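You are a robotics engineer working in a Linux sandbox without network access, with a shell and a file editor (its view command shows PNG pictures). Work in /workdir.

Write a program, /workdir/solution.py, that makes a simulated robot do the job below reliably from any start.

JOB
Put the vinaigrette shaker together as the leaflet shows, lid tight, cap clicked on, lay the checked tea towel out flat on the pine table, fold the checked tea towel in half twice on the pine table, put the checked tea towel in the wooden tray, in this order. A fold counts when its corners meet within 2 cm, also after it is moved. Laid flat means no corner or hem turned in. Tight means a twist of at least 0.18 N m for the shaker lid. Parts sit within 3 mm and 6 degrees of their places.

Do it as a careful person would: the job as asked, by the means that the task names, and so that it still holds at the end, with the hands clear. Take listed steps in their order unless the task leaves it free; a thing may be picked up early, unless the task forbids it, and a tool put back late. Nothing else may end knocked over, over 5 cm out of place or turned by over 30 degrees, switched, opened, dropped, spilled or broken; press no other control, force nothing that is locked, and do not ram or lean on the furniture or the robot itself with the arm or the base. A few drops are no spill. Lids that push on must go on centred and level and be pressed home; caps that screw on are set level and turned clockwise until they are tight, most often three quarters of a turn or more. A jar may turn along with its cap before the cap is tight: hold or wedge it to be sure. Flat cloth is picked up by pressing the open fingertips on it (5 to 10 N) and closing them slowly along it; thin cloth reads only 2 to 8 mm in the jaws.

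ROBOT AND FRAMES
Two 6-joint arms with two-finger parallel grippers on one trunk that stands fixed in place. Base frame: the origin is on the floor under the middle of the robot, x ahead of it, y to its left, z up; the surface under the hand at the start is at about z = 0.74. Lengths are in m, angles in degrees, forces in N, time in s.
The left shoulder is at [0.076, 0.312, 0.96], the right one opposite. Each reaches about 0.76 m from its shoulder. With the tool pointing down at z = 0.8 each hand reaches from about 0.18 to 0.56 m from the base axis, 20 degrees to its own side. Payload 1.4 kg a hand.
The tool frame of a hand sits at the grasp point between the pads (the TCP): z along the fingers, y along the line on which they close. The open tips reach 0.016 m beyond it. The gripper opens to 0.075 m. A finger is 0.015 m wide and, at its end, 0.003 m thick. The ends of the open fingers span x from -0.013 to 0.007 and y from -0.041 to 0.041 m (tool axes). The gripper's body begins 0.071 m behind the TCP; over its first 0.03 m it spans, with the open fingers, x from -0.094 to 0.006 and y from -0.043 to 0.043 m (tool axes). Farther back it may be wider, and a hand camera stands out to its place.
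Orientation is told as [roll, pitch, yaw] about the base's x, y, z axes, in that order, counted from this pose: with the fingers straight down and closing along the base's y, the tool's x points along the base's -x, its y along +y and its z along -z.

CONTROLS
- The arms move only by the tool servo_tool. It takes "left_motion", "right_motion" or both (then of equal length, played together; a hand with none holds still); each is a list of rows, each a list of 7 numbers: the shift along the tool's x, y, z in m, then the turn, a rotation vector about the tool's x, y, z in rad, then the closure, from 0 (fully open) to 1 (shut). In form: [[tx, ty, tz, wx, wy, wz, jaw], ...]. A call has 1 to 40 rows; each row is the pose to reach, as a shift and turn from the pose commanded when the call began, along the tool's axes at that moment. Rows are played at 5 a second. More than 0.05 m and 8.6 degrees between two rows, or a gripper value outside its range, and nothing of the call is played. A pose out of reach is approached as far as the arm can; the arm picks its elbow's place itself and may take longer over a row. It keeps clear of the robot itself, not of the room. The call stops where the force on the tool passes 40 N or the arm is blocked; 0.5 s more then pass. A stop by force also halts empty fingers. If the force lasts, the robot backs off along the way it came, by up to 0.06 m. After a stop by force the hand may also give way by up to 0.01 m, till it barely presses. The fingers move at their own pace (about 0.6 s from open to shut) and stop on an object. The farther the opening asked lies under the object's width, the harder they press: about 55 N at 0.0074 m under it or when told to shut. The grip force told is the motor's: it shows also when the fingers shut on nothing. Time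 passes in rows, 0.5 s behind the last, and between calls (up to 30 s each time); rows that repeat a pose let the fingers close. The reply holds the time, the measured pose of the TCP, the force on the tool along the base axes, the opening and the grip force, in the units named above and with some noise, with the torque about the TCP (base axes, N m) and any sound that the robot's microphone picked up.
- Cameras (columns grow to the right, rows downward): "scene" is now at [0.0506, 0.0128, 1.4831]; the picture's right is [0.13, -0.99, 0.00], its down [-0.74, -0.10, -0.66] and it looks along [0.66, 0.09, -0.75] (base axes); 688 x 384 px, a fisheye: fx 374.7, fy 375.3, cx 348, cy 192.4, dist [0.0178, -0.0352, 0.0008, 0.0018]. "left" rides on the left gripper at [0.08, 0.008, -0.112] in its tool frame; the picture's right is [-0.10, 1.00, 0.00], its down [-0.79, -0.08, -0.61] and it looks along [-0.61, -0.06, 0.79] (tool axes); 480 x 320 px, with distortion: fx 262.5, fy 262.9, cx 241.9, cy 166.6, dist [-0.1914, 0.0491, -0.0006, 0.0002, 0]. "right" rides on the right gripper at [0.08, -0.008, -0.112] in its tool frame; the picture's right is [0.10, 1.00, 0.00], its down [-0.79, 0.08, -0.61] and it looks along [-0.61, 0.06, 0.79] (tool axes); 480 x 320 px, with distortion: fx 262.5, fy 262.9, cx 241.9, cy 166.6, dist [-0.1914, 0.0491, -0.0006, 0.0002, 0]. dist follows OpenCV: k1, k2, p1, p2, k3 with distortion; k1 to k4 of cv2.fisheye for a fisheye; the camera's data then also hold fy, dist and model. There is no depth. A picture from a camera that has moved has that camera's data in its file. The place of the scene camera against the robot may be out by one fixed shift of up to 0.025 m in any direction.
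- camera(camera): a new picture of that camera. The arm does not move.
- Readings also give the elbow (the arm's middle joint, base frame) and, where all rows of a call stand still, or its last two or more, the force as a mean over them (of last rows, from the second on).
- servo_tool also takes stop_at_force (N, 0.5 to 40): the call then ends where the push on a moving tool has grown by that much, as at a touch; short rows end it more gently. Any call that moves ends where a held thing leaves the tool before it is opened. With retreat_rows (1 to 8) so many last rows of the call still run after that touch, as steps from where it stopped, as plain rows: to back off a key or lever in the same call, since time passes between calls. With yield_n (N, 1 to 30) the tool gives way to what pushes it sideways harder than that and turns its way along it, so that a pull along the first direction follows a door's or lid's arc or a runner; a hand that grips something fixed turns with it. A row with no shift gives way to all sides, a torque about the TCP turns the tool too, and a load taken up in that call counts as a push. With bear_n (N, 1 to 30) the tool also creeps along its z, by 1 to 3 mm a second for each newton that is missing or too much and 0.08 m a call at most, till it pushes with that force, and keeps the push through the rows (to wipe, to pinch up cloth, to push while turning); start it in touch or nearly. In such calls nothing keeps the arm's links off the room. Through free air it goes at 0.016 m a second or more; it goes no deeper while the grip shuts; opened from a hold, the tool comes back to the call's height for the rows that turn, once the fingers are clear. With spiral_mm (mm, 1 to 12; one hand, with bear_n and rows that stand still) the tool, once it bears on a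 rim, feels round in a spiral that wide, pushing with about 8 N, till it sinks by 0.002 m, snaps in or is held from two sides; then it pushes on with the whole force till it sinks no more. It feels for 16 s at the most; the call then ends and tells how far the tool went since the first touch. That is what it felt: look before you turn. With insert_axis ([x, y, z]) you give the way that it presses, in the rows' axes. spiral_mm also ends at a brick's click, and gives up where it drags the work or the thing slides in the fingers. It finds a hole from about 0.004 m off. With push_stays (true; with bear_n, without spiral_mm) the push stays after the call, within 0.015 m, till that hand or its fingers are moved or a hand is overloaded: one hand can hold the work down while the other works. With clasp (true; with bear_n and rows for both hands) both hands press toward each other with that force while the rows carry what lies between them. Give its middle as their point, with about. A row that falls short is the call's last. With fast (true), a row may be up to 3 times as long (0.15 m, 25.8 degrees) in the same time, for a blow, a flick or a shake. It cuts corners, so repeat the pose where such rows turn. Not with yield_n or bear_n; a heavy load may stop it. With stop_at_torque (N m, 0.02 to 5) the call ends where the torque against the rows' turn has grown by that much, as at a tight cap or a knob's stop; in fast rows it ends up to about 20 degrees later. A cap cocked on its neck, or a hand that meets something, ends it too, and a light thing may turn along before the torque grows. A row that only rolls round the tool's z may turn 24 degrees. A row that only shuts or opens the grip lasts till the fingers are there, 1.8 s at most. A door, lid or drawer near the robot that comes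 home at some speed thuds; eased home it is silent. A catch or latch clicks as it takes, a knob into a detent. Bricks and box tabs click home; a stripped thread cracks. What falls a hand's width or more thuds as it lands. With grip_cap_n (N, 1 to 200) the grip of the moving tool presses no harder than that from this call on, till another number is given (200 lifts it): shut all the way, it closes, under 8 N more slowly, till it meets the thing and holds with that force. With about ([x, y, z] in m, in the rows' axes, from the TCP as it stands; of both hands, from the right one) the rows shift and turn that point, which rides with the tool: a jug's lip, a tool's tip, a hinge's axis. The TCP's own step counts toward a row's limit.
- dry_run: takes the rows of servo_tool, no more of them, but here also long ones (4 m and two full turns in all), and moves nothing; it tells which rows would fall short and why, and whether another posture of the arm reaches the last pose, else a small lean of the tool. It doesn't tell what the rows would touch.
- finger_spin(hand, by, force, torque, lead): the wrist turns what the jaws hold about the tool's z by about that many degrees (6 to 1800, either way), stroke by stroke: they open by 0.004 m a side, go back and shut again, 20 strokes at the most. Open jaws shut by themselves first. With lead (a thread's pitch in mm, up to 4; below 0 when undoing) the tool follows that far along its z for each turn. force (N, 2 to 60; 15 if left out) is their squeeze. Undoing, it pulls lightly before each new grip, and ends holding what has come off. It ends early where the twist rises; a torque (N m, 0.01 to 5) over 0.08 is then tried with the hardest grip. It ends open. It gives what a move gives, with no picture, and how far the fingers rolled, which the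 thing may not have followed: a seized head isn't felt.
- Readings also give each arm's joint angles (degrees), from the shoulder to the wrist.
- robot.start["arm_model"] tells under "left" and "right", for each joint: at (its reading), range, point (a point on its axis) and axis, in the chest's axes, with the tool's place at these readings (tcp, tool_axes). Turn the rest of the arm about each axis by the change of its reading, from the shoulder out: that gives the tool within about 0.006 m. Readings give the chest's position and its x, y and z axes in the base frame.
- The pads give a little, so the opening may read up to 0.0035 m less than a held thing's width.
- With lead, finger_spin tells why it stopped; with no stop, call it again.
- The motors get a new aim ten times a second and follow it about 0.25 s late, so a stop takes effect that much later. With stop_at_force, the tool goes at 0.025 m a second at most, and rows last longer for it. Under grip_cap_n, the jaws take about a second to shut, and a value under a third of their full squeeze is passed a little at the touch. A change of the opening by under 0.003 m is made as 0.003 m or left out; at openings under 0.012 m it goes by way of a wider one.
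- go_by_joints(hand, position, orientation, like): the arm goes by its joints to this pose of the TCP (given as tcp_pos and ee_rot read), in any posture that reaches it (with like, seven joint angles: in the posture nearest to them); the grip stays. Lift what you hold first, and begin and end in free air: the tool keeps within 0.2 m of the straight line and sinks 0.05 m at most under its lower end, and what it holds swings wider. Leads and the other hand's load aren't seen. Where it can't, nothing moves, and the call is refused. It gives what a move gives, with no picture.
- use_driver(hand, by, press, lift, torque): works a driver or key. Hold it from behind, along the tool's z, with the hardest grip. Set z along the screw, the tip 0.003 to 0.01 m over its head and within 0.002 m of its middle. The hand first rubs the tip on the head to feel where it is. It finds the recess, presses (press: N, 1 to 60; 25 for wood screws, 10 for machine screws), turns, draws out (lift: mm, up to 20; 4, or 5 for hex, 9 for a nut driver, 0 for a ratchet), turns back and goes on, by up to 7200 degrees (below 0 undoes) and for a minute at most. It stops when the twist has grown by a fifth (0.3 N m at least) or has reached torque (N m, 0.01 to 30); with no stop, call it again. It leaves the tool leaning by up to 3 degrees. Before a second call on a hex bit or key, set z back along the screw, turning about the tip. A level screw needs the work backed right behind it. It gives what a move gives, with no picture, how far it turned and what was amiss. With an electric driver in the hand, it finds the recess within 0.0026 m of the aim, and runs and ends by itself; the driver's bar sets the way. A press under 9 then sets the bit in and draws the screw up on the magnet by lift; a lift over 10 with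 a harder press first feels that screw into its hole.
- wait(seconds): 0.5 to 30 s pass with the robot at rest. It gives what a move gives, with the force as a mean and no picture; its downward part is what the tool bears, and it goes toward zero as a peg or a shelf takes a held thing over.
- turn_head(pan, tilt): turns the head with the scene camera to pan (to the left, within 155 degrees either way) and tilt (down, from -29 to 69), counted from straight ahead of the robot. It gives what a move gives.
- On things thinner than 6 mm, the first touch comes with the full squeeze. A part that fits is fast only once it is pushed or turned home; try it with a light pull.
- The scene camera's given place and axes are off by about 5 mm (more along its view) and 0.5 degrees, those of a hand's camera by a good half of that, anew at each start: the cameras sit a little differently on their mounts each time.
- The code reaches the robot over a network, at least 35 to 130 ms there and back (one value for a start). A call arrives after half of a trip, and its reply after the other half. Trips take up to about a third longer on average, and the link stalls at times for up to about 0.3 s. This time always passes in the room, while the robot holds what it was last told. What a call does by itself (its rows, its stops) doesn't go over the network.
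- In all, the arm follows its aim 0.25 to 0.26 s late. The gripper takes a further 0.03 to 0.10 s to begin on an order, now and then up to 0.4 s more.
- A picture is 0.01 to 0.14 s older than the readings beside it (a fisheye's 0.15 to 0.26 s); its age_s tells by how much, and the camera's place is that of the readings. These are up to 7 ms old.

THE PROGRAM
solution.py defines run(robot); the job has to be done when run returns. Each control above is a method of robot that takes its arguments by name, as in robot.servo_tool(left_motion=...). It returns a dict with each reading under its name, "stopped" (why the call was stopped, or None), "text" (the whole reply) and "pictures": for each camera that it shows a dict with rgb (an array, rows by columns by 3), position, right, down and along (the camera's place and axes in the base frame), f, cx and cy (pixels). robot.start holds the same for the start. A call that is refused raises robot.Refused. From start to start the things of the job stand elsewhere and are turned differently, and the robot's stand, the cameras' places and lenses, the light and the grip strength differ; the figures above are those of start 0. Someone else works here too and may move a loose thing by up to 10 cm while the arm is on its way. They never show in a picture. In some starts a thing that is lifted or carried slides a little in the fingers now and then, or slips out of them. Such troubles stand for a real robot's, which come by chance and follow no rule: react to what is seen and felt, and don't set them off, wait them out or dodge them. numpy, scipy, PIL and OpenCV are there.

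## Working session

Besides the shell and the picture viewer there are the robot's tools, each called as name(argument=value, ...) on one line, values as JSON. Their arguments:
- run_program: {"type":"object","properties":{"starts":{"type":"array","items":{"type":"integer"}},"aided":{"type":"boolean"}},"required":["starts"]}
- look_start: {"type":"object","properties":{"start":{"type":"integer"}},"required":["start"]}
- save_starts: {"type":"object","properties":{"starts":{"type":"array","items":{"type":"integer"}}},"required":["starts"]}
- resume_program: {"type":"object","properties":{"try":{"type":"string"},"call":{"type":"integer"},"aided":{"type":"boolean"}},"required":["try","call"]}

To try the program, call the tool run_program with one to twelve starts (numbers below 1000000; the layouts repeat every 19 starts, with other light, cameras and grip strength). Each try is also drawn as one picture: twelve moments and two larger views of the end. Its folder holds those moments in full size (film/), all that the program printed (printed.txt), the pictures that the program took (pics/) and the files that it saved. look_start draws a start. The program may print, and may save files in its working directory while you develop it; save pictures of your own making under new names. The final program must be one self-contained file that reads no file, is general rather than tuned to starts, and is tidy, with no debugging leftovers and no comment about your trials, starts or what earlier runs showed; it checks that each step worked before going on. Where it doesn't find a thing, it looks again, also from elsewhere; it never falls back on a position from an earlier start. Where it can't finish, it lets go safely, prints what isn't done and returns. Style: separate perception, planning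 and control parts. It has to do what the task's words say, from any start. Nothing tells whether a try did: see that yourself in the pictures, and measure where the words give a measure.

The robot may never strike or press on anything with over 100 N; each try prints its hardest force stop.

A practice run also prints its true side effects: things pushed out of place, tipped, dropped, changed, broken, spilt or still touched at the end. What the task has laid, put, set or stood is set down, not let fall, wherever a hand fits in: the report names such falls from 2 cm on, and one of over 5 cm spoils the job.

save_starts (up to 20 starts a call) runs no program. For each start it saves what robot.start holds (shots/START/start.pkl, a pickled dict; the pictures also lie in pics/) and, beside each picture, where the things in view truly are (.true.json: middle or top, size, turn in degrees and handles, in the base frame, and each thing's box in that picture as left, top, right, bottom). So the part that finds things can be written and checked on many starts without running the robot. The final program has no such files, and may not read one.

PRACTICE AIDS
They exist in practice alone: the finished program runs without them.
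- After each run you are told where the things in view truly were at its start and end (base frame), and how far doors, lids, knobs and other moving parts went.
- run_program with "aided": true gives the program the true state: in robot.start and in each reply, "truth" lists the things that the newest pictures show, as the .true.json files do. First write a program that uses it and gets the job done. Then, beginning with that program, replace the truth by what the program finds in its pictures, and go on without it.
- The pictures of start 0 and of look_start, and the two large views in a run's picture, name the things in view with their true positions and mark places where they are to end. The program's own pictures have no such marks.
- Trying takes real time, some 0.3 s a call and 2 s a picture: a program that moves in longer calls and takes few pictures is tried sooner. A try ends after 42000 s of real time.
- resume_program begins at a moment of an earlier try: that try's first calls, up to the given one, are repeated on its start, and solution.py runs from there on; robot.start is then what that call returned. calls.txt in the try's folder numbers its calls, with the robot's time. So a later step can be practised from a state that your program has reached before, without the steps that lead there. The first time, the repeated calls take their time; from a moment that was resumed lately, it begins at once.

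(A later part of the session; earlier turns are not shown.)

View /workdir/view/a.png

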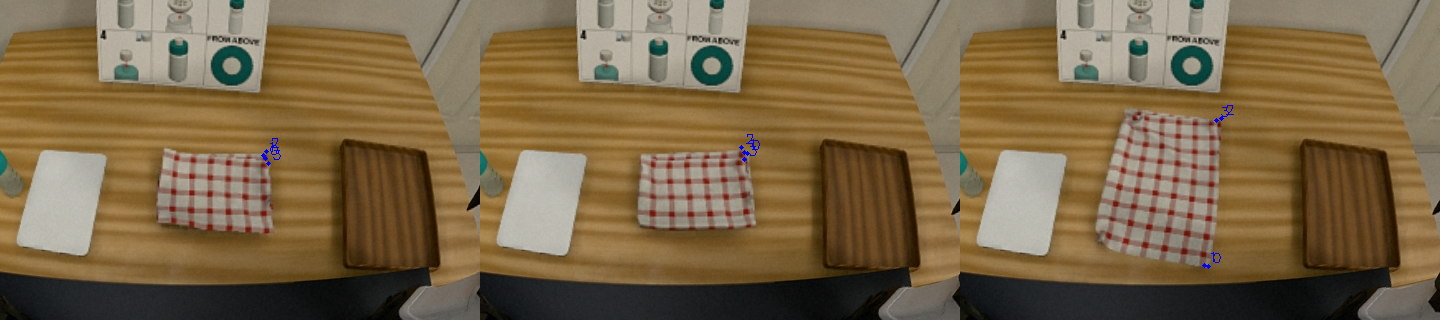

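```bash
cd /workdir/dev && cat > s1.py <<'E'
from env import *
import json,glob
for n in range(19):
    fs=[f for k in (n,n+19) for f in glob.glob(f'/workdir/shots/{k}/pics/*scene.true.json')+glob.glob(f'/workdir/shots/{k}/*scene.true.json')]
    d=json.load(open(fs[0])); d=d['things'] if isinstance(d,dict) and 'things' in d else d
    T={t['name']:t for t in d}
    if n==0: print(T['linen tray'],T['prep board'])
    f=lambda k: (lambda t,c: f"({c[0]:.2f},{c[1]:.2f}) {wrap(t.get('yaw',0),90):.0f}")(T[k],T[k].get('centre') or T[k].get('top') or T[k].get('top_centre'))
    try: print(n,'board',f('prep board'),'tray',f('wooden tray'))
    except Exception as e: print(e); break
E
python3 s1.py; cat src/23_layout.py | sed -n 1,69p
```

```text
{'name': 'linen tray', 'top': [0.347, -0.467, 0.745], 'size': [0.223, 0.293], 'yaw': -91.0} {'name': 'prep board', 'centre': [0.355, 0.25, 0.743], 'size': [0.17, 0.24, 0.007], 'yaw': -92.0, 'tilt': 0, 'foot_top_z': [0.74, 0.747], 'box': [203, 251, 309, 362]}
0 board (0.35,0.25) -2 tray (0.35,-0.47) -1
1 board (0.40,0.27) -7 tray (0.33,-0.44) -10
2 board (0.36,0.30) -3 tray (0.33,-0.36) -8
3 board (0.35,0.25) 0 tray (0.35,-0.47) 0
'wooden tray'


def largest_piece(mask, weight=None):
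    labels, count = ndimage.label(mask)
    if not count:
        return mask
    return labels == 1 + np.argmax(ndimage.sum(mask if weight is None else weight, labels, range(1, count + 1)))


def convex_hull(mask):
    hull = np.zeros(mask.shape, np.uint8)
    if mask.any():
        cv2.fillConvexPoly(hull, cv2.convexHull(cv2.findNonZero(mask.astype(np.uint8))), 1)
    return hull > 0


def towel_mask(view, grid, white_ground, board=None, z=TABLE + 0.002):
    """The cells that the towel covers.

    Over `white_ground` only its red tells it from the rest; over the cells of the `board`, its warmer white too.
    """
    colours, reach = Colours(view), round(0.016 / grid.cell)
    lit = view.from_above((colours.brightness > 0.2).astype(np.float32), grid, z) > 0.9
    cloth, red, blue = (view.from_above(cue, grid, z) for cue in (colours.cloth, colours.red, colours.blue))
    checks = lit & (cloth > 0.55) & (red > 0.075)
    body = grown(grown(checks, reach), -reach)
    body = largest_piece(grown(grown(body, -1), 1))
    if board is not None and (board & lit & ~grown(body, reach)).sum() > 50 and body.any():
        levels = np.median(blue[board & lit & ~grown(body, reach)]), np.percentile(blue[body], 90)
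        white_ground = white_ground & ~(board & (blue < np.mean(levels)) & (levels[0] > levels[1] + 0.07))
    mask = body | lit & (cloth > 0.55) & (red > -0.06) & grown(body, 2 * reach) & ~white_ground
    return ndimage.binary_fill_holes(largest_piece(grown(grown(mask, -2), 2) | body, body))


class Layout:
    """What stays put on the table, as maps on the WORKTOP grid."""

    def __init__(self, view, board, tray):
        self.board, self.tray = board, tray
        colours, points = Colours(view), WORKTOP.points(TABLE)
        cloth = view.from_above(colours.cloth, WORKTOP)
        lit = view.from_above(colours.brightness, WORKTOP) > 0.35
        pine = grown(grown(lit & (cloth < 0.45), -3), 3)
        rows = pine[(points[:, 0, 0] > 0.2) & (points[:, 0, 0] < 0.6)].mean(0) > 0.15
        self.table = convex_hull(np.tile(rows, (len(points), 1)))
        on_board = board.distance(points) < 0.008
        towel = towel_mask(view, WORKTOP, on_board | (points[..., 0] > 0.6))
        paper = grown(grown(lit & (cloth > 0.7) & self.table & (points[..., 0] > 0.56) & ~grown(towel, 1), -9), 9)
        self.leaflet = convex_hull(largest_piece(paper)) if paper.sum() > 300 else points[..., 0] > 0.62
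        self.leaflet = convex_hull(self.leaflet | np.roll(self.leaflet, 2, 0) & (points[..., 0] > 0.6))
        self.heap = towel_mask(view, WORKTOP, np.ones(WORKTOP.shape, bool))
        self.bare = self.table & ~self.leaflet & (tray.distance(points) > 0)
        self.bare[[0, -1]] = self.bare[:, [0, -1]] = False
        self.heights = np.maximum.reduce([
            BOARD_HEIGHT * (board.distance(points) < 0),
            TRAY_HEIGHT * (abs(tray.distance(points) + 0.003) < 0.008),
            np.minimum(3.2 * WORKTOP.cell * ndimage.distance_transform_edt(self.leaflet) + 0.03, 0.27) * self.leaflet])

    @staticmethod
    def at(points, image):
        """The values of a WORKTOP map under these points."""
        cells = np.moveaxis(WORKTOP.cells(points), -1, 0)
        return ndimage.map_coordinates(image.astype(np.float32), cells, order=0, mode="nearest")

    def towel(self, view, grid):
        points = grid.points(0)
        edge = self.board.distance(points)
        white = (edge < 0.005) | (self.at(points, grown(self.leaflet, 1) | ~self.table) > 0)
        return towel_mask(view, grid, white, edge < -0.004)
```

```bash
cd /workdir/dev && cat > s1.py <<'E'
from env import *
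O=pickle.load(open('overviews.pkl','rb')); print(type(O),len(O)); k=list(O)[0] if isinstance(O,dict) else 0; print(type(O[k]), k)
for n in range(19):
    fs=[f for k in (n,n+19) for f in glob.glob(f'/workdir/shots/{k}/pics/*.true.json')]
    T={}
    for f in fs:
        d=json.load(open(f)); d=d['things'] if isinstance(d,dict) and 'things' in d else d
        T.update({t['name']:t for t in d})
    f=lambda t: '-' if not t else (lambda c: f"({c[0]:.2f},{c[1]:.2f}) {wrap(t.get('yaw',0),90):.0f}")(t.get('centre') or t.get('top'))
    print(n,'board',f(T.get('prep board')),'tray',f(T.get('wooden tray') or T.get('linen tray')))
E
python3 s1.py
cat > xm.py <<'E'
def C(): return np.array(TRUTH['checked tea towel']['own_corners'])
def mm(v): return (np.asarray(v)*1000).round(0).astype(int).tolist()
def resume(robot):
    rig,(layout,parts,spread)=restore(robot,BLOB); job=TowelJob(rig,layout,parts.values()); job.parts=parts; job.spread=spread; return job
def gaps():
    c=C(); return 'c1-c0',mm(c[1]-c[0]),'c2-c3',mm(c[2]-c[3]),'c3-c0',mm(c[3]-c[0]),'max',round(1000*norm(c[:,None]-c).max()),'top',TRUTH['checked tea towel']['top_z']
def near_truth(p,r=0.06): return {k:mm(d) for k,d in enumerate(C()-p) if norm(d)<r}
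def shut(job,arms,rows,gap=0):
    for _ in range(4):
        with contextlib.suppress(Dropped): job.rig.grip(arms,gap,rows=rows,hold=3); break
        for a in arms: a.gap=a.opening
def lever(a,pose): return (a.torque-np.cross(pose.R@TIPS,a.force))@np.cross(pose.R[:,1],UP)/max(a.force[2],3)
def nudge(rig,a,pose,hold=3):
    dq=a.joints_for(pose)-a.goal
    track=[(a.aim+dq*s,a.course,Step(a.goal+dq*s,a.gap,a.load)) for s in [0,0.5]+[1]*(hold+1)]
    m={a.name+'_motion':rig._relative(a,track)}; a.aim,a.goal=a.aim+dq,a.goal+dq; rig._servo([a],m,{})
def level(job,a,pose,gap):
    rig=job.rig; axis=unit(np.cross(pose.R[:,1],UP)); out=[]; gain=4.5
    for _ in range(6):
        l=lever(a,pose)
        if out and l*out[-1]<0: gain/=2
        out.append(round(1000*l))
        if abs(l)<0.2*gap: break
        T=a.target; nudge(rig,a,T.turned(rotation(axis*np.clip(gain*l*a.force[2],-1.5,1.5)),T.to_base(TIPS)))
    trace('level',a.name,out,round(math.degrees(a.pose.R[2,1]),2),level=0)
    return pose.turned(rotation(axis*math.degrees(a.pose.R[2,1]-pose.R[2,1])),pose.to_base(TIPS))
def move(job,ways,leans,pace=0.02,**o):
    """ways {arm:[(point,inward)]}"""
    counts=np.max([np.ceil(norm(np.diff([a.target.to_base(TIPS)]+[p for p,_ in w],axis=0))/0.04) for a,w in ways.items()],axis=0).astype(int); routes={}
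    for a,w in ways.items():
        here,yaw,track=a.target.to_base(TIPS),yaw_of(a.target),[]
        for (p,inward),n in zip(w,np.maximum(counts,1)):
            out=a.outward(p); turn=0 if inward is None else wrap(inward+job.grips[a]-out)-wrap(yaw-out)
            track+=[(here+(p-here)*s,yaw+turn*s) for s in np.arange(1,n+1)/n]; here,yaw=p,yaw+turn
        poses=[holding(a,p,y,leans[a]) for p,y in track]; routes[a]=[swinging(a.target,poses[0],s) for s in (0.25,0.5,0.75)]+poses
    trace('carry',min(arm_gap(job.rig.arms,dict(zip(routes,ps))) for ps in zip(*routes.values())))
    job.rig.follow(routes,pace=pace,**o); job.check_grips()
def away(job,name):
    L,R=job.rig.arms; job.withdraw(); job.survey(); trace(name,*gaps(),level=0); checkpoint(name,job.rig,(job.layout,job.parts,job.spread))
def slide_jaws(job,shifts,gap,rows=8):
    rig=job.rig; goals={a:a.target.shifted(s) for a,s in shifts.items()}; push={a:a.load.copy() for a in shifts}
    for _ in range(4):
        with contextlib.suppress(Dropped):
            rig.follow({a:[g] for a,g in goals.items()},gap=gap,push=push,least=rows,hold=3,free=False); break
        for a in shifts: a.gap=a.opening
        rows=4
def plough(job,a,edge,inward,yaw,pitch=0,depth=0.028,gap=0.042,force=8,thick=0.004,share=1,spy=None):
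    """inner finger at depth from the edge; the outer one ploughs"""
    rig=job.rig; u=heading(inward); axes=tool_axes(yaw,pitch); mid=edge+u*(depth-gap/2)
    axes=rotation(np.cross(u,UP)*math.degrees(thick/gap))@axes; pose=tips_at(at_height(mid,TABLE+thick/2),axes)
    trace('gaps',arm_gap(rig.arms,{a:pose}),body_gap(a,a.joints_for(pose)),a.margin(pose),level=0)
    if norm((pose.p-a.target.p)[:2])>0.06: rig.travel(a,leant_into_reach(a,pose.backed(0.055),2),hold=0,gap=gap,grip_cap_n=200)
    c0=C(); pose=level(job,a,job.press_on(a,pose,gap,force,0.0015),gap); p0=fingertips(a); rig.look(a)
    if spy: rig.look(spy)
    slide_jaws(job,{a:u*gap/2*share},0); o=a.opening; p1=fingertips(a); pose=pose.shifted(at_height(p1-pose.to_base(TIPS),0))
    job.grips[a]=wrap(yaw_of(pose)-inward); rig.straight({a:pose.raised(0.005)},pace=0.01); rig.look(a)
    if spy: rig.look(spy)
    trace('plough',a.name,'open',o,a.opening,'down',mm(p0-mid),'went',round(1000*(p1-p0)@u),'held',near_truth(fingertips(a)),'moved',mm(C()-c0),level=0); job.check_grips()
def edge_seen(job,a,point,inward,yaw,pitch=0):
    rig=job.rig; pose=tips_at(point,tool_axes(yaw,pitch)); rig.travel(a,leant_into_reach(a,pose.backed(0.06),2),hold=3,gap=WIDEST,grip_cap_n=200)
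    cloth=Cloth(rig.look(a),job.layout,patch(point)); u=heading(inward)[:2]; d=cloth.contour-point[:2]; s=d@u; near=(abs(cross2(d,u))<0.012)&(abs(s)<0.025)
    shift=np.median(s[near]) if near.any() else 0; trace('edge',round(1000*shift),level=0); return point+heading(inward)*shift
def drag1(job,lift=0.05):
    rig=job.rig; L,R=rig.arms; S=Sheet(job.survey(),0); trace('sheet',mm(S.size),S.yaw,mm(S.at(0,0)),*gaps(),level=0); T=job.layout.tray
    edge=edge_seen(job,R,S.at(-S.size[0]/2,0),S.yaw,S.yaw-90); plough(job,R,edge,S.yaw,S.yaw-90,thick=0.008); p=R.target.to_base(TIPS); z=TABLE+0.012
    rim=T.at(-0.02,0.1175); w=T.yaw+90
    move(job,{R:[(vec(p[0]-0.04,p[1]-0.03,z),S.yaw+35),(vec(p[0]-0.055,p[1]-0.1,z),S.yaw+70),(T.at(-0.04,0.1175+0.09,z),w+10),(T.at(-0.02,0.1175+0.04,TABLE+lift*0.7),w+10)]},{R:0},pace=0.012); rig.look(); trace('turned',*gaps(),level=0)
    move(job,{R:[(T.at(-0.005,0.1175,TABLE+lift),w),(T.at(0,0.05,TABLE+lift),w)]},{R:0},pace=0.012); rig.look()
    move(job,{R:[(T.at(0,0,TABLE+lift*0.8),w)]},{R:0},pace=0.012); rig.look()
    move(job,{R:[(T.at(0,-0.075,TABLE+0.02),w)]},{R:0},pace=0.012); rig.look(); trace('in',*gaps(),level=0)
    shut(job,[R],5,0.03); job.release(R,gap=0.03); away(job,'stowed')
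E
./mk.sh xm.py 061_start62 fold2 'drag1(job)' && python3 fk.py 061_start62 fold2 2>&1 | tail -12
```

```text
<class 'list'> 36
<class 'tuple'> 0
0 board (0.35,0.25) -2 tray (0.35,-0.47) -1
1 board (0.40,0.27) -7 tray (0.33,-0.44) -10
2 board (0.36,0.30) -3 tray (0.33,-0.36) -8
3 board (0.35,0.25) 0 tray (0.35,-0.47) 0
4 board (0.35,0.25) 0 tray (0.34,-0.47) 0
5 board (0.36,0.30) -4 tray (0.34,-0.44) -9
6 board (0.35,0.28) -7 tray (0.35,-0.49) -18
7 board (0.31,0.28) -10 tray (0.33,-0.42) -12
8 board (0.36,0.26) 2 tray (0.34,-0.49) -7
9 board (0.35,0.34) -7 tray (0.33,-0.37) -2
10 board (0.35,0.25) 0 tray (0.35,-0.49) 4
11 board (0.35,0.25) 4 tray (0.32,-0.47) -5
12 board (0.36,0.25) -1 tray (0.35,-0.46) 7
13 board (0.35,0.35) 0 tray (0.33,-0.38) 9
14 board (0.36,0.18) -3 tray (0.32,-0.51) 0
15 board (0.34,0.27) 11 tray (0.36,-0.48) 11
16 board (0.35,0.15) -1 tray (0.34,-0.55) 10
17 board (0.35,0.25) 0 tray (0.35,-0.45) 14
18 board (0.35,0.15) 0 tray (0.34,-0.56) 15
resume 061_start62 call 463
[0] sheet [189, 251] -3.186 [385, -41, 740] c1-c0 [6, 5, 0] c2-c3 [24, 4, 12] c3-c0 [-15, -4, 4] max 27 top 0.78
Traceback (most recent call last):
  File "/workdir/dev/fk.py", line 7, in <module>
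    import time; t0=time.time(); body(None); print(time.time()-t0,[l[10:] for l in sol_dev.LOG["lines"] if "carry" in l]); print("rows",rig.rows)
                                 ~~~~^^^^^^
  File "<string>", line 74, in body
  File "<string>", line 65, in drag1
  File "<string>", line 60, in edge_seen
  File "/tmp/sol_dev.py", line 1845, in travel
    if norm((pose.p - arm.target.p)[:2]) < 0.02:
             ^^^^^^
AttributeError: 'NoneType' object has no attribute 'p'
```

```bash
cd /workdir/dev && sed -i 's/edge=edge_seen(job,R,S.at(-S.size\[0\]\/2,0),S.yaw,S.yaw-90); plough(job,R,edge,S.yaw,S.yaw-90,thick=0.008);/edge=edge_seen(job,R,S.at(-S.size[0]\/2,-0.01),S.yaw,-66); plough(job,R,edge,24,-66,thick=0.008,depth=0.032,gap=0.05); job.grips[R]=-66-S.yaw-10;/' xm.py && ./mk.sh xm.py 061_start62 fold2 'drag1(job)' && python3 fk.py 061_start62 fold2 2>&1 | tail -12
```

```text
resume 061_start62 call 463
[0] sheet [189, 251] -3.186 [385, -41, 740] c1-c0 [6, 5, 0] c2-c3 [24, 4, 12] c3-c0 [-15, -4, 4] max 27 top 0.78
[0] edge -2
[0] gaps 0.386 0.05106 14.36
[0] level right [-3] 9.13
[0] plough right open 0.002 0.002 down [0, 0, 8] went 25 held {} moved [[0, 0, 0], [0, 0, 0], [0, 0, 0], [0, 0, 0]]
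[0] turned c1-c0 [6, 5, 0] c2-c3 [24, 4, 12] c3-c0 [-15, -4, 4] max 27 top 0.78
[0] in c1-c0 [6, 5, 0] c2-c3 [24, 4, 12] c3-c0 [-15, -4, 4] max 27 top 0.78
[0] stowed c1-c0 [6, 5, 0] c2-c3 [24, 4, 12] c3-c0 [-15, -4, 4] max 27 top 0.78
0.695845365524292 ['0.3862', '0.4786', '0.5262', '0.5523']
rows 155
```

resume_program(try="061_start62", call=463, aided=true)

```text
start 62: the program ran to its end; ended at 1054 s after 34 calls; force stops 0; side effects: none; picture: runs/064_start62/film.png
truly, at the start (base frame, m): vinaigrette shaker middle [0.567, 0.199, 0.767], turned 81.0 degrees; strainer insert middle [0.406, 0.342, 0.754], turned -126.0 degrees; shaker lid middle [0.308, 0.396, 0.764], turned -136.0 degrees; spout cap middle [0.326, 0.236, 0.755], turned -21.0 degrees; checked tea towel middle [0.373, -0.029, 0.764], its own corners [[0.402, -0.084, 0.741], [0.246, 0.004, 0.741], [0.295, -0.092, 0.743], [0.57, -0.007, 0.741]], 16% lying open; pine table top [0.535, -0.05, 0.74], turned -90.0 degrees; linen tray top [0.336, -0.437, 0.745], turned -99.0 degrees; prep board middle [0.36, 0.296, 0.743], turned -94.0 degrees
truly, at the end (base frame, m): vinaigrette shaker middle [0.387, 0.424, 0.8], turned 4.0 degrees; shaker lid middle [0.387, 0.424, 0.862], turned 98.0 degrees; spout cap middle [0.387, 0.424, 0.878], turned 9.0 degrees; checked tea towel middle [0.322, -0.437, 0.75], its own corners [[0.445, -0.355, 0.746], [0.437, -0.351, 0.747], [0.441, -0.353, 0.763], [0.446, -0.38, 0.749]], 25% lying open; pine table top [0.535, -0.05, 0.74], turned -90.0 degrees; linen tray top [0.336, -0.437, 0.745], turned -99.0 degrees; wooden tray middle [0.336, -0.437, 0.755], turned -99.0 degrees; prep board middle [0.36, 0.296, 0.743], turned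 -94.0 degrees
[464] sheet [189, 251] -3.17 [385, -41, 740] c1-c0 [6, 5, 0] c2-c3 [24, 4, 12] c3-c0 [-15, -4, 4] max 27 top 0.78
[466] edge -2
[466] gaps 0.3861 0.05145 14.41
[479] level right [-25, -16, -14, -19, -15, -17] 4.24
[483] plough right open 0.0028 0.0028 down [-3, -3, 9] went 13 held {} moved [[-2, 1, 0], [-2, 2, 0], [-3, 1, -1], [-4, 2, 1]]
[485] turned c1-c0 [-7, 6, 0] c2-c3 [-6, 26, 9] c3-c0 [4, -17, 4] max 28 top 0.783
[491] in c1-c0 [-8, 4, 1] c2-c3 [-5, 28, 13] c3-c0 [1, -26, 4] max 31 top 0.776
[497] stowed c1-c0 [-8, 4, 1] c2-c3 [-5, 27, 14] c3-c0 [1, -25, 3] max 31 top 0.776
real 118 calls 497
```

```bash
cd /workdir/dev && python3 v9.py 064_start62:479:497 4 0.85 s
```

```text
[480, 483, 485, 487, 489, 491, 497]
```

View /workdir/view/a.png

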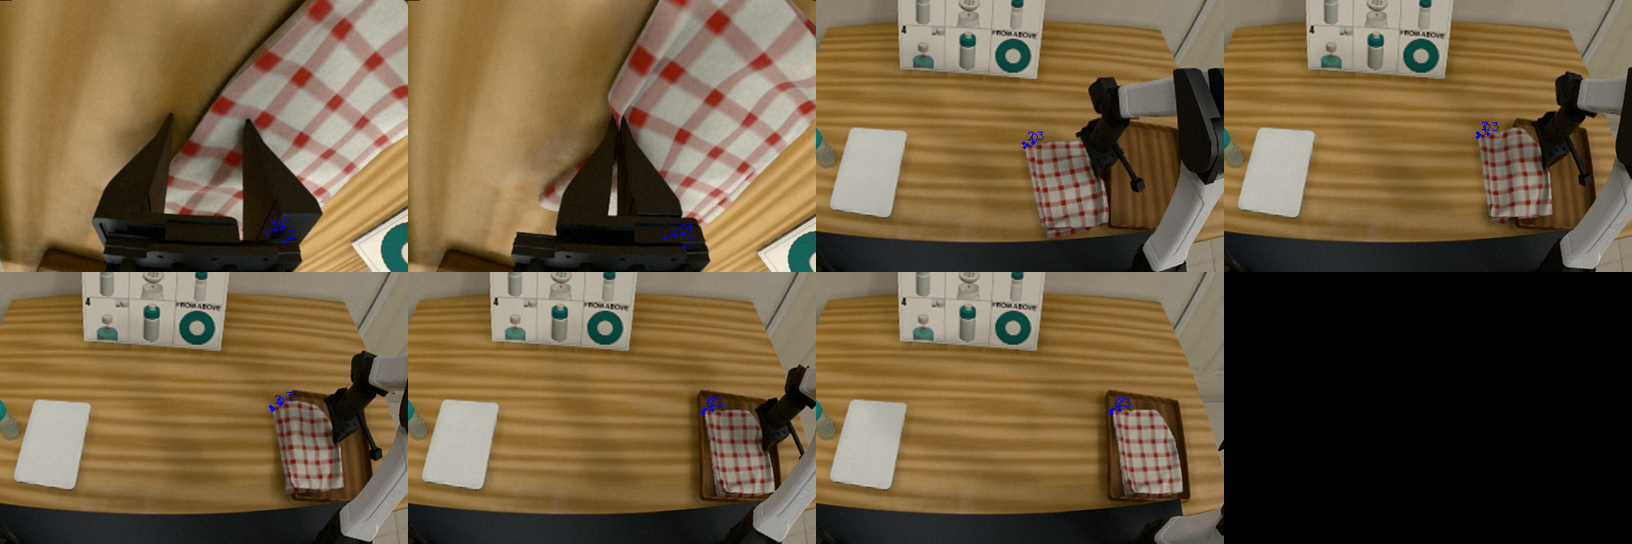

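```bash
cd /workdir/dev && cat >> xm.py <<'E'
D=0.022
def corner_seen(job,a,guess,pose,within=0.05):
    rig=job.rig; rig.travel(a,leant_into_reach(a,pose.backed(0.055),2),hold=3,gap=WIDEST,grip_cap_n=200)
    c=Cloth(rig.look(a),job.layout,patch(guess.tip)).corner_near(guess,within); trace('corner',a.name,c and (mm(c.tip-guess.tip),round(c.angle),near_truth(c.tip)),level=0)
    return c or guess
def take(job,a,guess,inward,yaw,pitch,layers=1,spy=None,gap=0.04):
    side=heading(bearing(guess.inward)+wrap(bearing(guess.inward)-inward))
    c=corner_seen(job,a,guess,tips_at(guess.tip+side*D,tool_axes(yaw,pitch)))
    plough(job,a,c.tip+side*D,inward,yaw,pitch,depth=D,gap=gap,thick=0.001*layers,spy=spy); return c
def go(job,ways,pace=0.018,**o):
    """ways {arm:[(point,yaw,pitch)]}"""
    routes={}
    for a,w in ways.items():
        routes[a]=[]; last=a.target
        for p,y,t in w:
            axes=tool_axes(y,t); pose=leant_into_reach(a,Pose(p-axes@TIPS,axes),about=p)
            routes[a]+=[leant_into_reach(a,m,3,about=m.to_base(TIPS)) for m in (swinging(last,pose,s) for s in (1/3,2/3))]+[pose]; last=pose
    trace('carry',min(arm_gap(job.rig.arms,dict(zip(routes,ps))) for ps in zip(*routes.values())),[max(round(angle_between(p.R[:,2],-UP)) for p in r) for r in routes.values()])
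    job.rig.follow(routes,pace=pace,**o); job.check_grips()
def land(job,ends,back,grips,outs,floor,short=0.0,look=0.09,name='f',wipe=0.0):
    """ends {arm:Corner}; back: unit vector toward the crease; grips {arm:(yaw,pitch)}; outs {arm: way the flap falls}"""
    rig=job.rig; spot=lambda a: ends[a].tip+ends[a].inward*D*1.414+back*short
    go(job,{a:[(spot(a)+back*look+UP*0.06,*grips[a])] for a in rig.arms},hold=3)
    for a in rig.arms:
        c=Cloth(rig.look(a),job.layout,patch(ends[a].tip)).corner_near(ends[a],0.05); trace('under',a.name,c and (mm(c.tip-ends[a].tip),round(c.angle),near_truth(c.tip,0.04)),level=0)
        if c: ends[a]=replace(c,inward=ends[a].inward)
    c0=C(); go(job,{a:[(spot(a)+back*0.012+UP*(floor+0.018+job.sag[a]),*grips[a])] for a in rig.arms},pace=0.012,hold=2)
    rig.settle({a:a.target for a in rig.arms},within=0.002,tries=2)
    go(job,{a:[(spot(a)+UP*(floor+job.sag[a]),*grips[a])] for a in rig.arms},pace=0.005); rig.look(rig.right); rig.look(rig.left)
    trace('landed',*gaps(),'moved',[mm(d) for d in C()-c0 if norm(d)<0.03],[mm(fingertips(a)-spot(a)) for a in rig.arms],level=0)
    job.grips.clear(); slide_jaws(job,{a:outs[a]*(0.02+wipe) for a in rig.arms},0.04); rig.look(rig.right); rig.look(rig.left); trace('opened',*gaps(),level=0)
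    rig.straight({a:overhead(a,a.target,a.target.p[2]+0.05) for a in rig.arms},pace=0.012,hold=0); away(job,name)
def fold1(job,hem_y=0.11,near=0.24,drag=0.04,**o):
    rig=job.rig; L,R=rig.arms; S=Sheet(job.survey(),0); trace('sheet',mm(S.size),*gaps(),level=0); w=S.yaw
    r=take(job,R,Corner(S.at(-S.size[0]/2,S.size[1]/2),heading(w-45)),w,w+90,24)
    l=take(job,L,Corner(S.at(S.size[0]/2,S.size[1]/2),heading(w-135)),w-90,w,26)
    width=norm(l.tip-r.tip); length=0.96*S.size[1]-D; xs={R:near+D+0.001,L:near+width-D-0.001}; grips={R:(90,10),L:(0,10)}
    def row(st,**k): go(job,{a:[(vec(xs[a],y,TABLE+h),*grips[a]) for y,h in st] for a in rig.arms},**k)
    y0=fingertips(L)[1]; go(job,{a:[(a.target.to_base(TIPS)+vec(0,-0.01,0.06),grips[a][0]+w,24)] for a in rig.arms},hold=0)
    row([(y0-0.08,0.2),(y0-0.12,0.36),(hem_y,length+0.03),(hem_y+drag,length+0.035)],hold=6); rig.look(); trace('hang',mm(C()-(near,hem_y,TABLE)),level=0)
    row([(hem_y+drag-s*length,h*length) for s,h in [(0,1.02),(0.12,0.93),(0.3,0.8),(0.55,0.63),(0.68,0.49)]],hold=2); rig.look(); trace('lower',mm(C()-(near,hem_y,TABLE)),level=0)
    row([(hem_y-s*length,h*length) for s,h in [(0.48,0.42),(0.34,0.28)]],hold=0)
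    land(job,{R:Corner(vec(near,hem_y,TABLE),heading(-45)),L:Corner(vec(near+width,hem_y,TABLE),heading(-135))},heading(-90),grips,{R:heading(180),L:heading(90)},0.004,name='fold1',**o)
def fold2(job,pitch=18,**o):
    rig=job.rig; L,R=rig.arms; S=Sheet(job.survey(),0); trace('sheet',mm(S.size),*gaps(),level=0); w=S.yaw; u=heading(w); near={}
    grips={a:(w-90*a.side,pitch) for a in rig.arms}; ends={a:Corner(S.at(S.size[0]/2,a.side*S.size[1]/2),heading(w-135*a.side)) for a in rig.arms}
    for a in rig.arms: near[a]=take(job,a,Corner(S.at(-S.size[0]/2,a.side*S.size[1]/2),heading(w-45*a.side)),w,*grips[a],layers=2)
    checkpoint('held2',rig,(job.layout,job.parts,job.spread))
    def way(a):
        p,q=a.target.to_base(TIPS),ends[a].tip+ends[a].inward*D*1.414; r=norm(q-p)/2
        return [(at_height(p+(q-p)*s,TABLE+h*r),*grips[a]) for s,h in [(0.03,0.25),(0.15,0.6),(0.33,0.8),(0.52,0.7)]]
    go(job,{a:way(a) for a in rig.arms},hold=0)
    land(job,ends,-u,grips,{a:u for a in rig.arms},0.008,look=0.07,name='fold2',**o)
E
./mk.sh xm.py 030_start62 laid 'fold1(job); fold2(job)' && ./mk.sh xm.py 030_start62 laid 'fold1(job)' && python3 fk.py 030_start62 laid 2>&1 | cut -c1-220 | tail -22
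```

```text
resume 030_start62 call 379
resume 030_start62 call 379
[0] gaps 0.04627 0.2227 46.34
[0] level left [6] -1.43
[0] plough left open 0.002 0.002 down [0, 0, 8] went 20 held {2: [23, 28, -12]} moved [[0, 0, 0], [0, 0, 0], [0, 0, 0], [0, 0, 0]]
  guard 0.017 4 5 0.052 [array([0.566, 0.164, 0.831]), array([0.282, 0.148, 0.817])]
  guard -0.035 9 29 0.04 [array([0.546, 0.154, 1.247]), array([0.271, 0.123, 1.223])]
[0] hang [[-9, -391, 17], [12, 91, 2], [355, 92, 1], [326, -402, 1]]
  guard 0.026 18 25 0.042 [array([ 0.552, -0.157,  0.982]), array([ 0.266, -0.178,  0.97 ])]
[0] lower [[-9, -391, 17], [12, 91, 2], [355, 92, 1], [326, -402, 1]]
  guard 0.025 9 10 0.055 [array([ 0.556, -0.044,  0.887]), array([ 0.272, -0.063,  0.875])]
  guard 0.025 0 6 0.052 [array([ 0.558, -0.001,  0.818]), array([ 0.273, -0.018,  0.807])]
[0] under left None
[0] under right None
  guard 0.004 8 9 0.046 [array([0.56 , 0.076, 0.785]), array([0.275, 0.06 , 0.775])]
  guard 0.0 5 6 0.045 [array([0.561, 0.088, 0.767]), array([0.275, 0.072, 0.757])]
[0] landed c1-c0 [21, 482, -15] c2-c3 [29, 494, 0] c3-c0 [335, -11, -16] max 605 top 0.76 moved [[0, 0, 0], [0, 0, 0], [0, 0, 0], [0, 0, 0]] [[0, 0, 8], [0, 0, 8]]
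  guard 0.002 0 8 0.026 [array([0.561, 0.108, 0.767]), array([0.255, 0.072, 0.757])]
[0] opened c1-c0 [21, 482, -15] c2-c3 [29, 494, 0] c3-c0 [335, -11, -16] max 605 top 0.76
  guard 0.01 5 6 0.026 [array([0.561, 0.108, 0.817]), array([0.255, 0.071, 0.807])]
  guard 0.015 0 6 0.035 [array([0.559, 0.159, 0.939]), array([0.253, 0.019, 0.927])]
[0] fold1 c1-c0 [21, 482, -15] c2-c3 [29, 494, 0] c3-c0 [335, -11, -16] max 605 top 0.76
1.4596481323242188 ['0.01708 [25, 24]', '-0.03619 [69, 63]', '0.02623 [66, 61]', '0.0248 [53, 10]', '0.02626 [31, 10]', '0.003819 [24, 10]', '0.000189 [18, 10]']
rows 283
```

```bash
cd /workdir/dev && cat > s2.py <<'E'
from fake import *
rig=FakeRig('030_start62','laid'); L,R=rig.arms
def opts(a,p,yaw):
    out=[]
    for t in range(-20,91,10):
        for roll in (-30,-15,0,15,30,45):
            axes=rotation(heading(yaw)*roll)@tool_axes(yaw,t); P=Pose(p-axes@TIPS,axes)
            if a.margin(P)>4 and body_gap(a,a.joints_for(P))>0.004: out.append((t,roll,P))
    return out
for hem in (0.11,0.03):
  for dy,h in [(0.04,0.48),(-0.1,0.36),(-0.26,0.22),(-0.11,0.06),(-0.022,0.004)]:
    l=opts(L,vec(0.555,hem+dy,TABLE+h),0); r=opts(R,vec(0.262,hem+dy,TABLE+h),90)
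    res=[(arm_gap(rig.arms,{L:a[2],R:b[2]}),a[:2],b[:2]) for a in l[::2] for b in r[::2]]
    ok=sorted([x for x in res if x[0]>0.03],key=lambda x:sum(map(abs,x[1]+x[2])))
    print(hem,dy,h,len(l),len(r),'best',[(round(g,3),a,b) for g,a,b in sorted(res,reverse=True)[:1]],'least',[(round(g,3),a,b) for g,a,b in ok[:2]])
E
time python3 s2.py
```

```text
0.11 0.04 0.48 19 20 best [(np.float64(0.078), (60, -30), (70, -30))] least [(np.float64(0.036), (70, -15), (70, 0)), (np.float64(0.058), (60, -30), (70, 0))]
0.11 -0.1 0.36 23 39 best [(np.float64(0.093), (50, -30), (40, -30))] least [(np.float64(0.051), (50, -30), (20, -15)), (np.float64(0.052), (50, -30), (10, -30))]
0.11 -0.26 0.22 17 37 best [(np.float64(0.094), (60, -15), (40, -30))] least [(np.float64(0.049), (50, -30), (30, 0)), (np.float64(0.054), (60, -15), (10, -30))]
0.11 -0.11 0.06 38 45 best [(np.float64(0.155), (10, -30), (60, -15))] least [(np.float64(0.036), (20, -15), (0, -15)), (np.float64(0.044), (10, -30), (0, -15))]
0.11 -0.022 0.004 39 32 best [(np.float64(0.123), (10, -30), (70, 30))] least [(np.float64(0.039), (20, 0), (10, -15)), (np.float64(0.064), (20, 0), (20, -15))]
0.03 0.04 0.48 14 25 best [(np.float64(0.068), (70, -30), (70, -15))] least [(np.float64(0.054), (70, -30), (50, -15)), (np.float64(0.056), (70, -30), (40, -30))]
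0.03 -0.1 0.36 16 34 best [(np.float64(0.088), (60, -30), (50, -30))] least [(np.float64(0.04), (60, -30), (20, -15)), (np.float64(0.039), (70, -15), (10, -30))]
0.03 -0.26 0.22 2 23 best [(np.float64(0.049), (80, -30), (40, -30))] least [(np.float64(0.04), (80, -30), (20, -30)), (np.float64(0.049), (80, -30), (40, -30))]
0.03 -0.11 0.06 32 48 best [(np.float64(0.135), (20, -30), (70, -15))] least [(np.float64(0.055), (20, -30), (0, 0)), (np.float64(0.039), (30, -15), (10, 0))]
0.03 -0.022 0.004 36 37 best [(np.float64(0.141), (10, -30), (60, 0))] least [(np.float64(0.046), (20, -15), (0, -15)), (np.float64(0.063), (10, -30), (0, -15))]
real	0m2.270s
user	0m2.216s
sys	0m0.111s
```

```bash
cd /workdir/dev && grep -n "holding(\|plan_carry\|swinging(" src/*.py | cut -c1-140; cp -r src src_bak_064; python3 - <<'E'
import re
p='/workdir/dev/src/32_cloth_planning.py'; s=open(p).read()
a=s.index('def holding('); b=s.index('def plan_pinch(')
new='''@dataclass
class Station:
    """Where a hand that carries cloth is to have its fingertips, its yaw, and the pitch that it would like."""
    point: np.ndarray
    yaw: float
    pitch: float = 0.0

    def toward(self, other, share):
        return Station(*(a + (b - a) * share for a, b in zip(vars(self).values(), vars(other).values())))


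def station_of(arm):
    """The station of an arm's target. The yaw is counted on from the arm's outward bearing."""
    pose, out = arm.target, arm.outward(arm.target.p)
    yaw = out + wrap(yaw_of(pose) - out)
    return Station(pose.to_base(TIPS), yaw, math.degrees(math.atan2(pose.R[:, 2] @ heading(yaw), -pose.R[2, 2])))


def strain(arms, postures, stations):
    """How much {arm: joint angles} miss {arm: Station} and crowd the robot itself, as residuals."""
    residuals, balls = [], {arm: arm.chain.balls(postures.get(arm, arm.goal)) for arm in arms}
    for arm, station in stations.items():
        pose = arm.chain.true_pose(postures[arm], arm.errors)
        body = pose.to_base(BODY_CORNERS)
        residuals += [(pose.to_base(TIPS) - station.point) / 0.0002, wrap(yaw_of(pose) - station.yaw) / 2,
                      (pose.R[:, 2] - tool_axes(station.yaw, station.pitch)[:, 2]) / 0.4,
                      np.maximum(10 - np.minimum(postures[arm] - Chain.LOW, Chain.HIGH - postures[arm]), 0) / 1.5,
                      np.maximum(0.012 - body_gaps(balls[arm]), 0) / 0.002,
                      np.maximum(0.012 - np.minimum(platform_gaps(body), body[:, 2] - TABLE - TRAY_HEIGHT), 0) / 0.002]
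    return vec(*residuals, np.maximum(0.04 - ball_gaps(*balls.values()).min(0), 0) / 0.004)


def plan_carry(arms, tracks):
    """The poses along {arm: [Station]}. The hands lean as far as reach and the room between them call for."""
    routes, count = {arm: [] for arm in tracks}, len(tracks)
    low, high = np.tile(Chain.LOW + 2, count), np.tile(Chain.HIGH - 2, count)
    joints = np.clip(vec(*(arm.goal for arm in tracks)), low + 0.1, high - 0.1)
    for stations in zip(*tracks.values()):
        stations, last = dict(zip(tracks, stations)), joints
        joints = least_squares(lambda q: vec(strain(arms, dict(zip(tracks, q.reshape(-1, 6))), stations), (q - last) / 40),
                               last, bounds=(low, high), x_scale=10, ftol=1e-3, max_nfev=25).x
        for (arm, station), q in zip(stations.items(), joints.reshape(-1, 6)):
            routes[arm].append(arm.chain.true_pose(q, arm.errors))
            if norm(routes[arm][-1].to_base(TIPS) - station.point) > 0.03:
                raise Trouble(f"the {arm.name} arm does not reach {np.round(station.point, 2)}")
    return routes


'''
s=s[:a]+new+s[b:]; open(p,'w').write(s)
p='/workdir/dev/src/30_planning.py'; s=open(p).read()
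s=s.replace('''def platform_gap(points):
    return np.maximum(points[:, 0] - PLATFORM_FRONT, points[:, 2] - PLATFORM_TOP).min()
''','''def platform_gaps(points):
    return np.maximum(points[:, 0] - PLATFORM_FRONT, points[:, 2] - PLATFORM_TOP)
''').replace('platform_gap(points), 0.03)','platform_gaps(points).min(), 0.03)')
s=s.replace('''BODY_POINTS = np.vstack([box_points((-0.095, 0.012), (-0.08, 0.08), (-0.16, -0.066)),
                         box_points((0.02, 0.095), (-0.022, 0.022), (-0.14, -0.097))])
''','''BODY_BOXES = [((-0.095, 0.012), (-0.08, 0.08), (-0.16, -0.066)), ((0.02, 0.095), (-0.022, 0.022), (-0.14, -0.097))]
BODY_POINTS = np.vstack([box_points(*box) for box in BODY_BOXES])
BODY_CORNERS = np.array([corner for box in BODY_BOXES for corner in itertools.product(*box)])
''')
a=s.index('def body_gap('); b=s.index('def arm_gap(')
s=s[:a]+'''def body_gaps(balls):
    """How much room an arm's balls have before the robot keeps them from its own platform and trunk."""
    x, y, z = balls.T
    beyond = np.array([[x - 0.181, z - 0.854], [x, abs(y) - 0.2]])
    return np.linalg.norm(np.maximum(beyond, 0), axis=1).min(0) - Chain.RADII


def body_gap(arm, q):
    return body_gaps(arm.chain.balls(q)).min()


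def ball_gaps(these, those):
    return norm(these[:, None] - those) - Chain.RADII[:, None] - Chain.RADII


'''+s[b:]
s=s.replace("min((norm(balls[0][:, None] - balls[1]) - Chain.RADII[:, None] - Chain.RADII).min(),","min(ball_gaps(*balls).min(),")
open(p,'w').write(s)
p='/workdir/dev/src/10_geometry.py'; s=open(p).read()
s=s.replace("from scipy.spatial import cKDTree","from scipy.optimize import least_squares\nfrom scipy.spatial import cKDTree"); open(p,'w').write(s)
p='/workdir/dev/xm.py'; s=open(p).read()
a=s.index('def go('); b=s.index('def land(')
s=s[:a]+'''def go(job,ways,pace=0.018,**o):
    """ways {arm:[(point,yaw,pitch)]}"""
    ways={a:[station_of(a)]+[Station(*x) for x in w] for a,w in ways.items()}
    counts=np.max([[max(math.ceil(max(norm(q.point-p.point)/0.04,abs(q.yaw-p.yaw)/15)),1) for p,q in zip(w,w[1:])] for w in ways.values()],axis=0)
    routes=plan_carry(job.rig.arms,{a:[p.toward(q,k/n) for p,q,n in zip(w,w[1:],counts) for k in range(1,n+1)] for a,w in ways.items()})
    trace('carry',min(arm_gap(job.rig.arms,dict(zip(routes,ps))) for ps in zip(*routes.values())),[(max(round(angle_between(p.R[:,2],-UP)) for p in r),round(angle_between(r[-1].R[:,2],-UP)),round(yaw_of(r[-1])),round(1000*norm(r[-1].to_base(TIPS)-ways[a][-1].point))) for a,r in routes.items()])
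    job.rig.follow(routes,pace=pace,**o); job.check_grips()
'''+s[b:]
open(p,'w').write(s)
E
grep -n platform_gap src/*.py | cut -c1-120; ./mk.sh xm.py 030_start62 laid 'fold1(job)' && python3 fk.py 030_start62 laid 2>&1 | cut -c1-520 | grep -v "^\[0\]"
```

```text
src/32_cloth_planning.py:37:def holding(arm, point, yaw, lean=0.0):
src/32_cloth_planning.py:49:def swinging(start, end, share):
src/32_cloth_planning.py:55:def plan_carry(arms, tracks, least_lean=0):
src/32_cloth_planning.py:59:        return [holding(arm, point, yaw, lean) for point, yaw in tracks[arm]]
src/32_cloth_planning.py:72:    return {arm: [swinging(arm.target, poses[0], share) for share in (0.25, 0.5, 0.75)] + poses
src/60_towel.py:97:        self.rig.follow(plan_carry(self.rig.arms, tracks, lean), pace=pace, **options)
src/30_planning.py:35:def platform_gaps(points):
src/30_planning.py:53:        return min(self.tree.query(points, distance_upper_bound=0.03)[0].min(), platform_gaps(poin
src/32_cloth_planning.py:65:                      np.maximum(0.012 - np.minimum(platform_gaps(body), body[:, 2] - TABLE 
resume 030_start62 call 379
6.3518571853637695 ['0.03986 [(28, 28, -1, 0), (27, 27, 89, 0)]', '0.03979 [(68, 68, 0, 0), (62, 62, 90, 0)]', '0.03993 [(63, 56, 0, 0), (57, 9, 90, 0)]', '0.03991 [(51, 34, 0, 0), (15, 15, 90, 0)]', '0.03992 [(31, 26, 0, 0), (16, 15, 90, 0)]', '0.03991 [(24, 20, 0, 0), (19, 19, 90, 0)]', '0.03996 [(18, 18, 0, 0), (18, 18, 90, 0)]']
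rows 283
```

resume_program(try="030_start62", call=379, aided=true)

```text
start 62: the program ran to its end; ended at 831 s after 15 calls; force stops 0; side effects: checked towel is still touched; picture: runs/065_start62/film.png
truly, at the start (base frame, m): vinaigrette shaker middle [0.567, 0.199, 0.767], turned 81.0 degrees; strainer insert middle [0.406, 0.342, 0.754], turned -126.0 degrees; shaker lid middle [0.308, 0.396, 0.764], turned -136.0 degrees; spout cap middle [0.326, 0.236, 0.755], turned -21.0 degrees; checked tea towel middle [0.373, -0.029, 0.764], its own corners [[0.402, -0.084, 0.741], [0.246, 0.004, 0.741], [0.295, -0.092, 0.743], [0.57, -0.007, 0.741]], 16% lying open; pine table top [0.535, -0.05, 0.74], turned -90.0 degrees; linen tray top [0.336, -0.437, 0.745], turned -99.0 degrees; prep board middle [0.36, 0.296, 0.743], turned -94.0 degrees
truly, at the end (base frame, m): vinaigrette shaker middle [0.387, 0.424, 0.8], turned 4.0 degrees; shaker lid middle [0.387, 0.424, 0.862], turned 98.0 degrees; spout cap middle [0.387, 0.424, 0.878], turned 9.0 degrees; checked tea towel middle [0.411, -0.042, 0.742], its own corners [[0.227, -0.282, 0.755], [0.249, 0.207, 0.741], [0.592, 0.203, 0.741], [0.568, -0.291, 0.741]], 96% lying open; pine table top [0.535, -0.05, 0.74], turned -90.0 degrees; linen tray top [0.336, -0.437, 0.745], turned -99.0 degrees; prep board middle [0.36, 0.296, 0.743], turned -94.0 degrees
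[380] sheet [365, 502] c1-c0 [21, 482, -15] c2-c3 [29, 494, 0] c3-c0 [335, -11, -16] max 605 top 0.76
[382] corner right ([-9, 9, 0], 70, {1: [21, -6, 2]})
[382] gaps 0.2136 0.0126 42.54
[390] level right [13, 14, 1] -0.84
[394] plough right open 0.0018 0 down [0, -3, 10] went 17 held {1: [-2, 19, -12]} moved [[-4, -1, -2], [-3, 6, -1], [-3, 1, 0], [2, 1, 0]]
[394] ()
                                                                                                                                                          ~~~~~~~~~~~~~~~^^
  File "solution.py", line 2329, in check_grips
    raise Dropped(f"the {arm.name} hand has no hold on the towel")
<run_path>.Dropped: the right hand has no hold on the towel

real 35 calls 394
```

```bash
cd /workdir/dev && python3 v9.py 065_start62:381:394 3 1.0; tail -12 ../runs/065_start62/trace.txt | cut -c1-200 | head -8
```

```text
[382, 391, 394]
[384] settle [(6.2)]
[385] settle [(2.4)]
[386] settle [(1.7)]
[388] pressed [-0.025 -3.188  6.544] 10.28 3.71
[390] level right [13, 14, 1] -0.84
[394] plough right open 0.0018 0 down [0, -3, 10] went 17 held {1: [-2, 19, -12]} moved [[-4, -1, -2], [-3, 6, -1], [-3, 1, 0], [2, 1, 0]]
[394] ()
                                                                                                                                                          ~~~~~~~~~~~~~~~^^
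```

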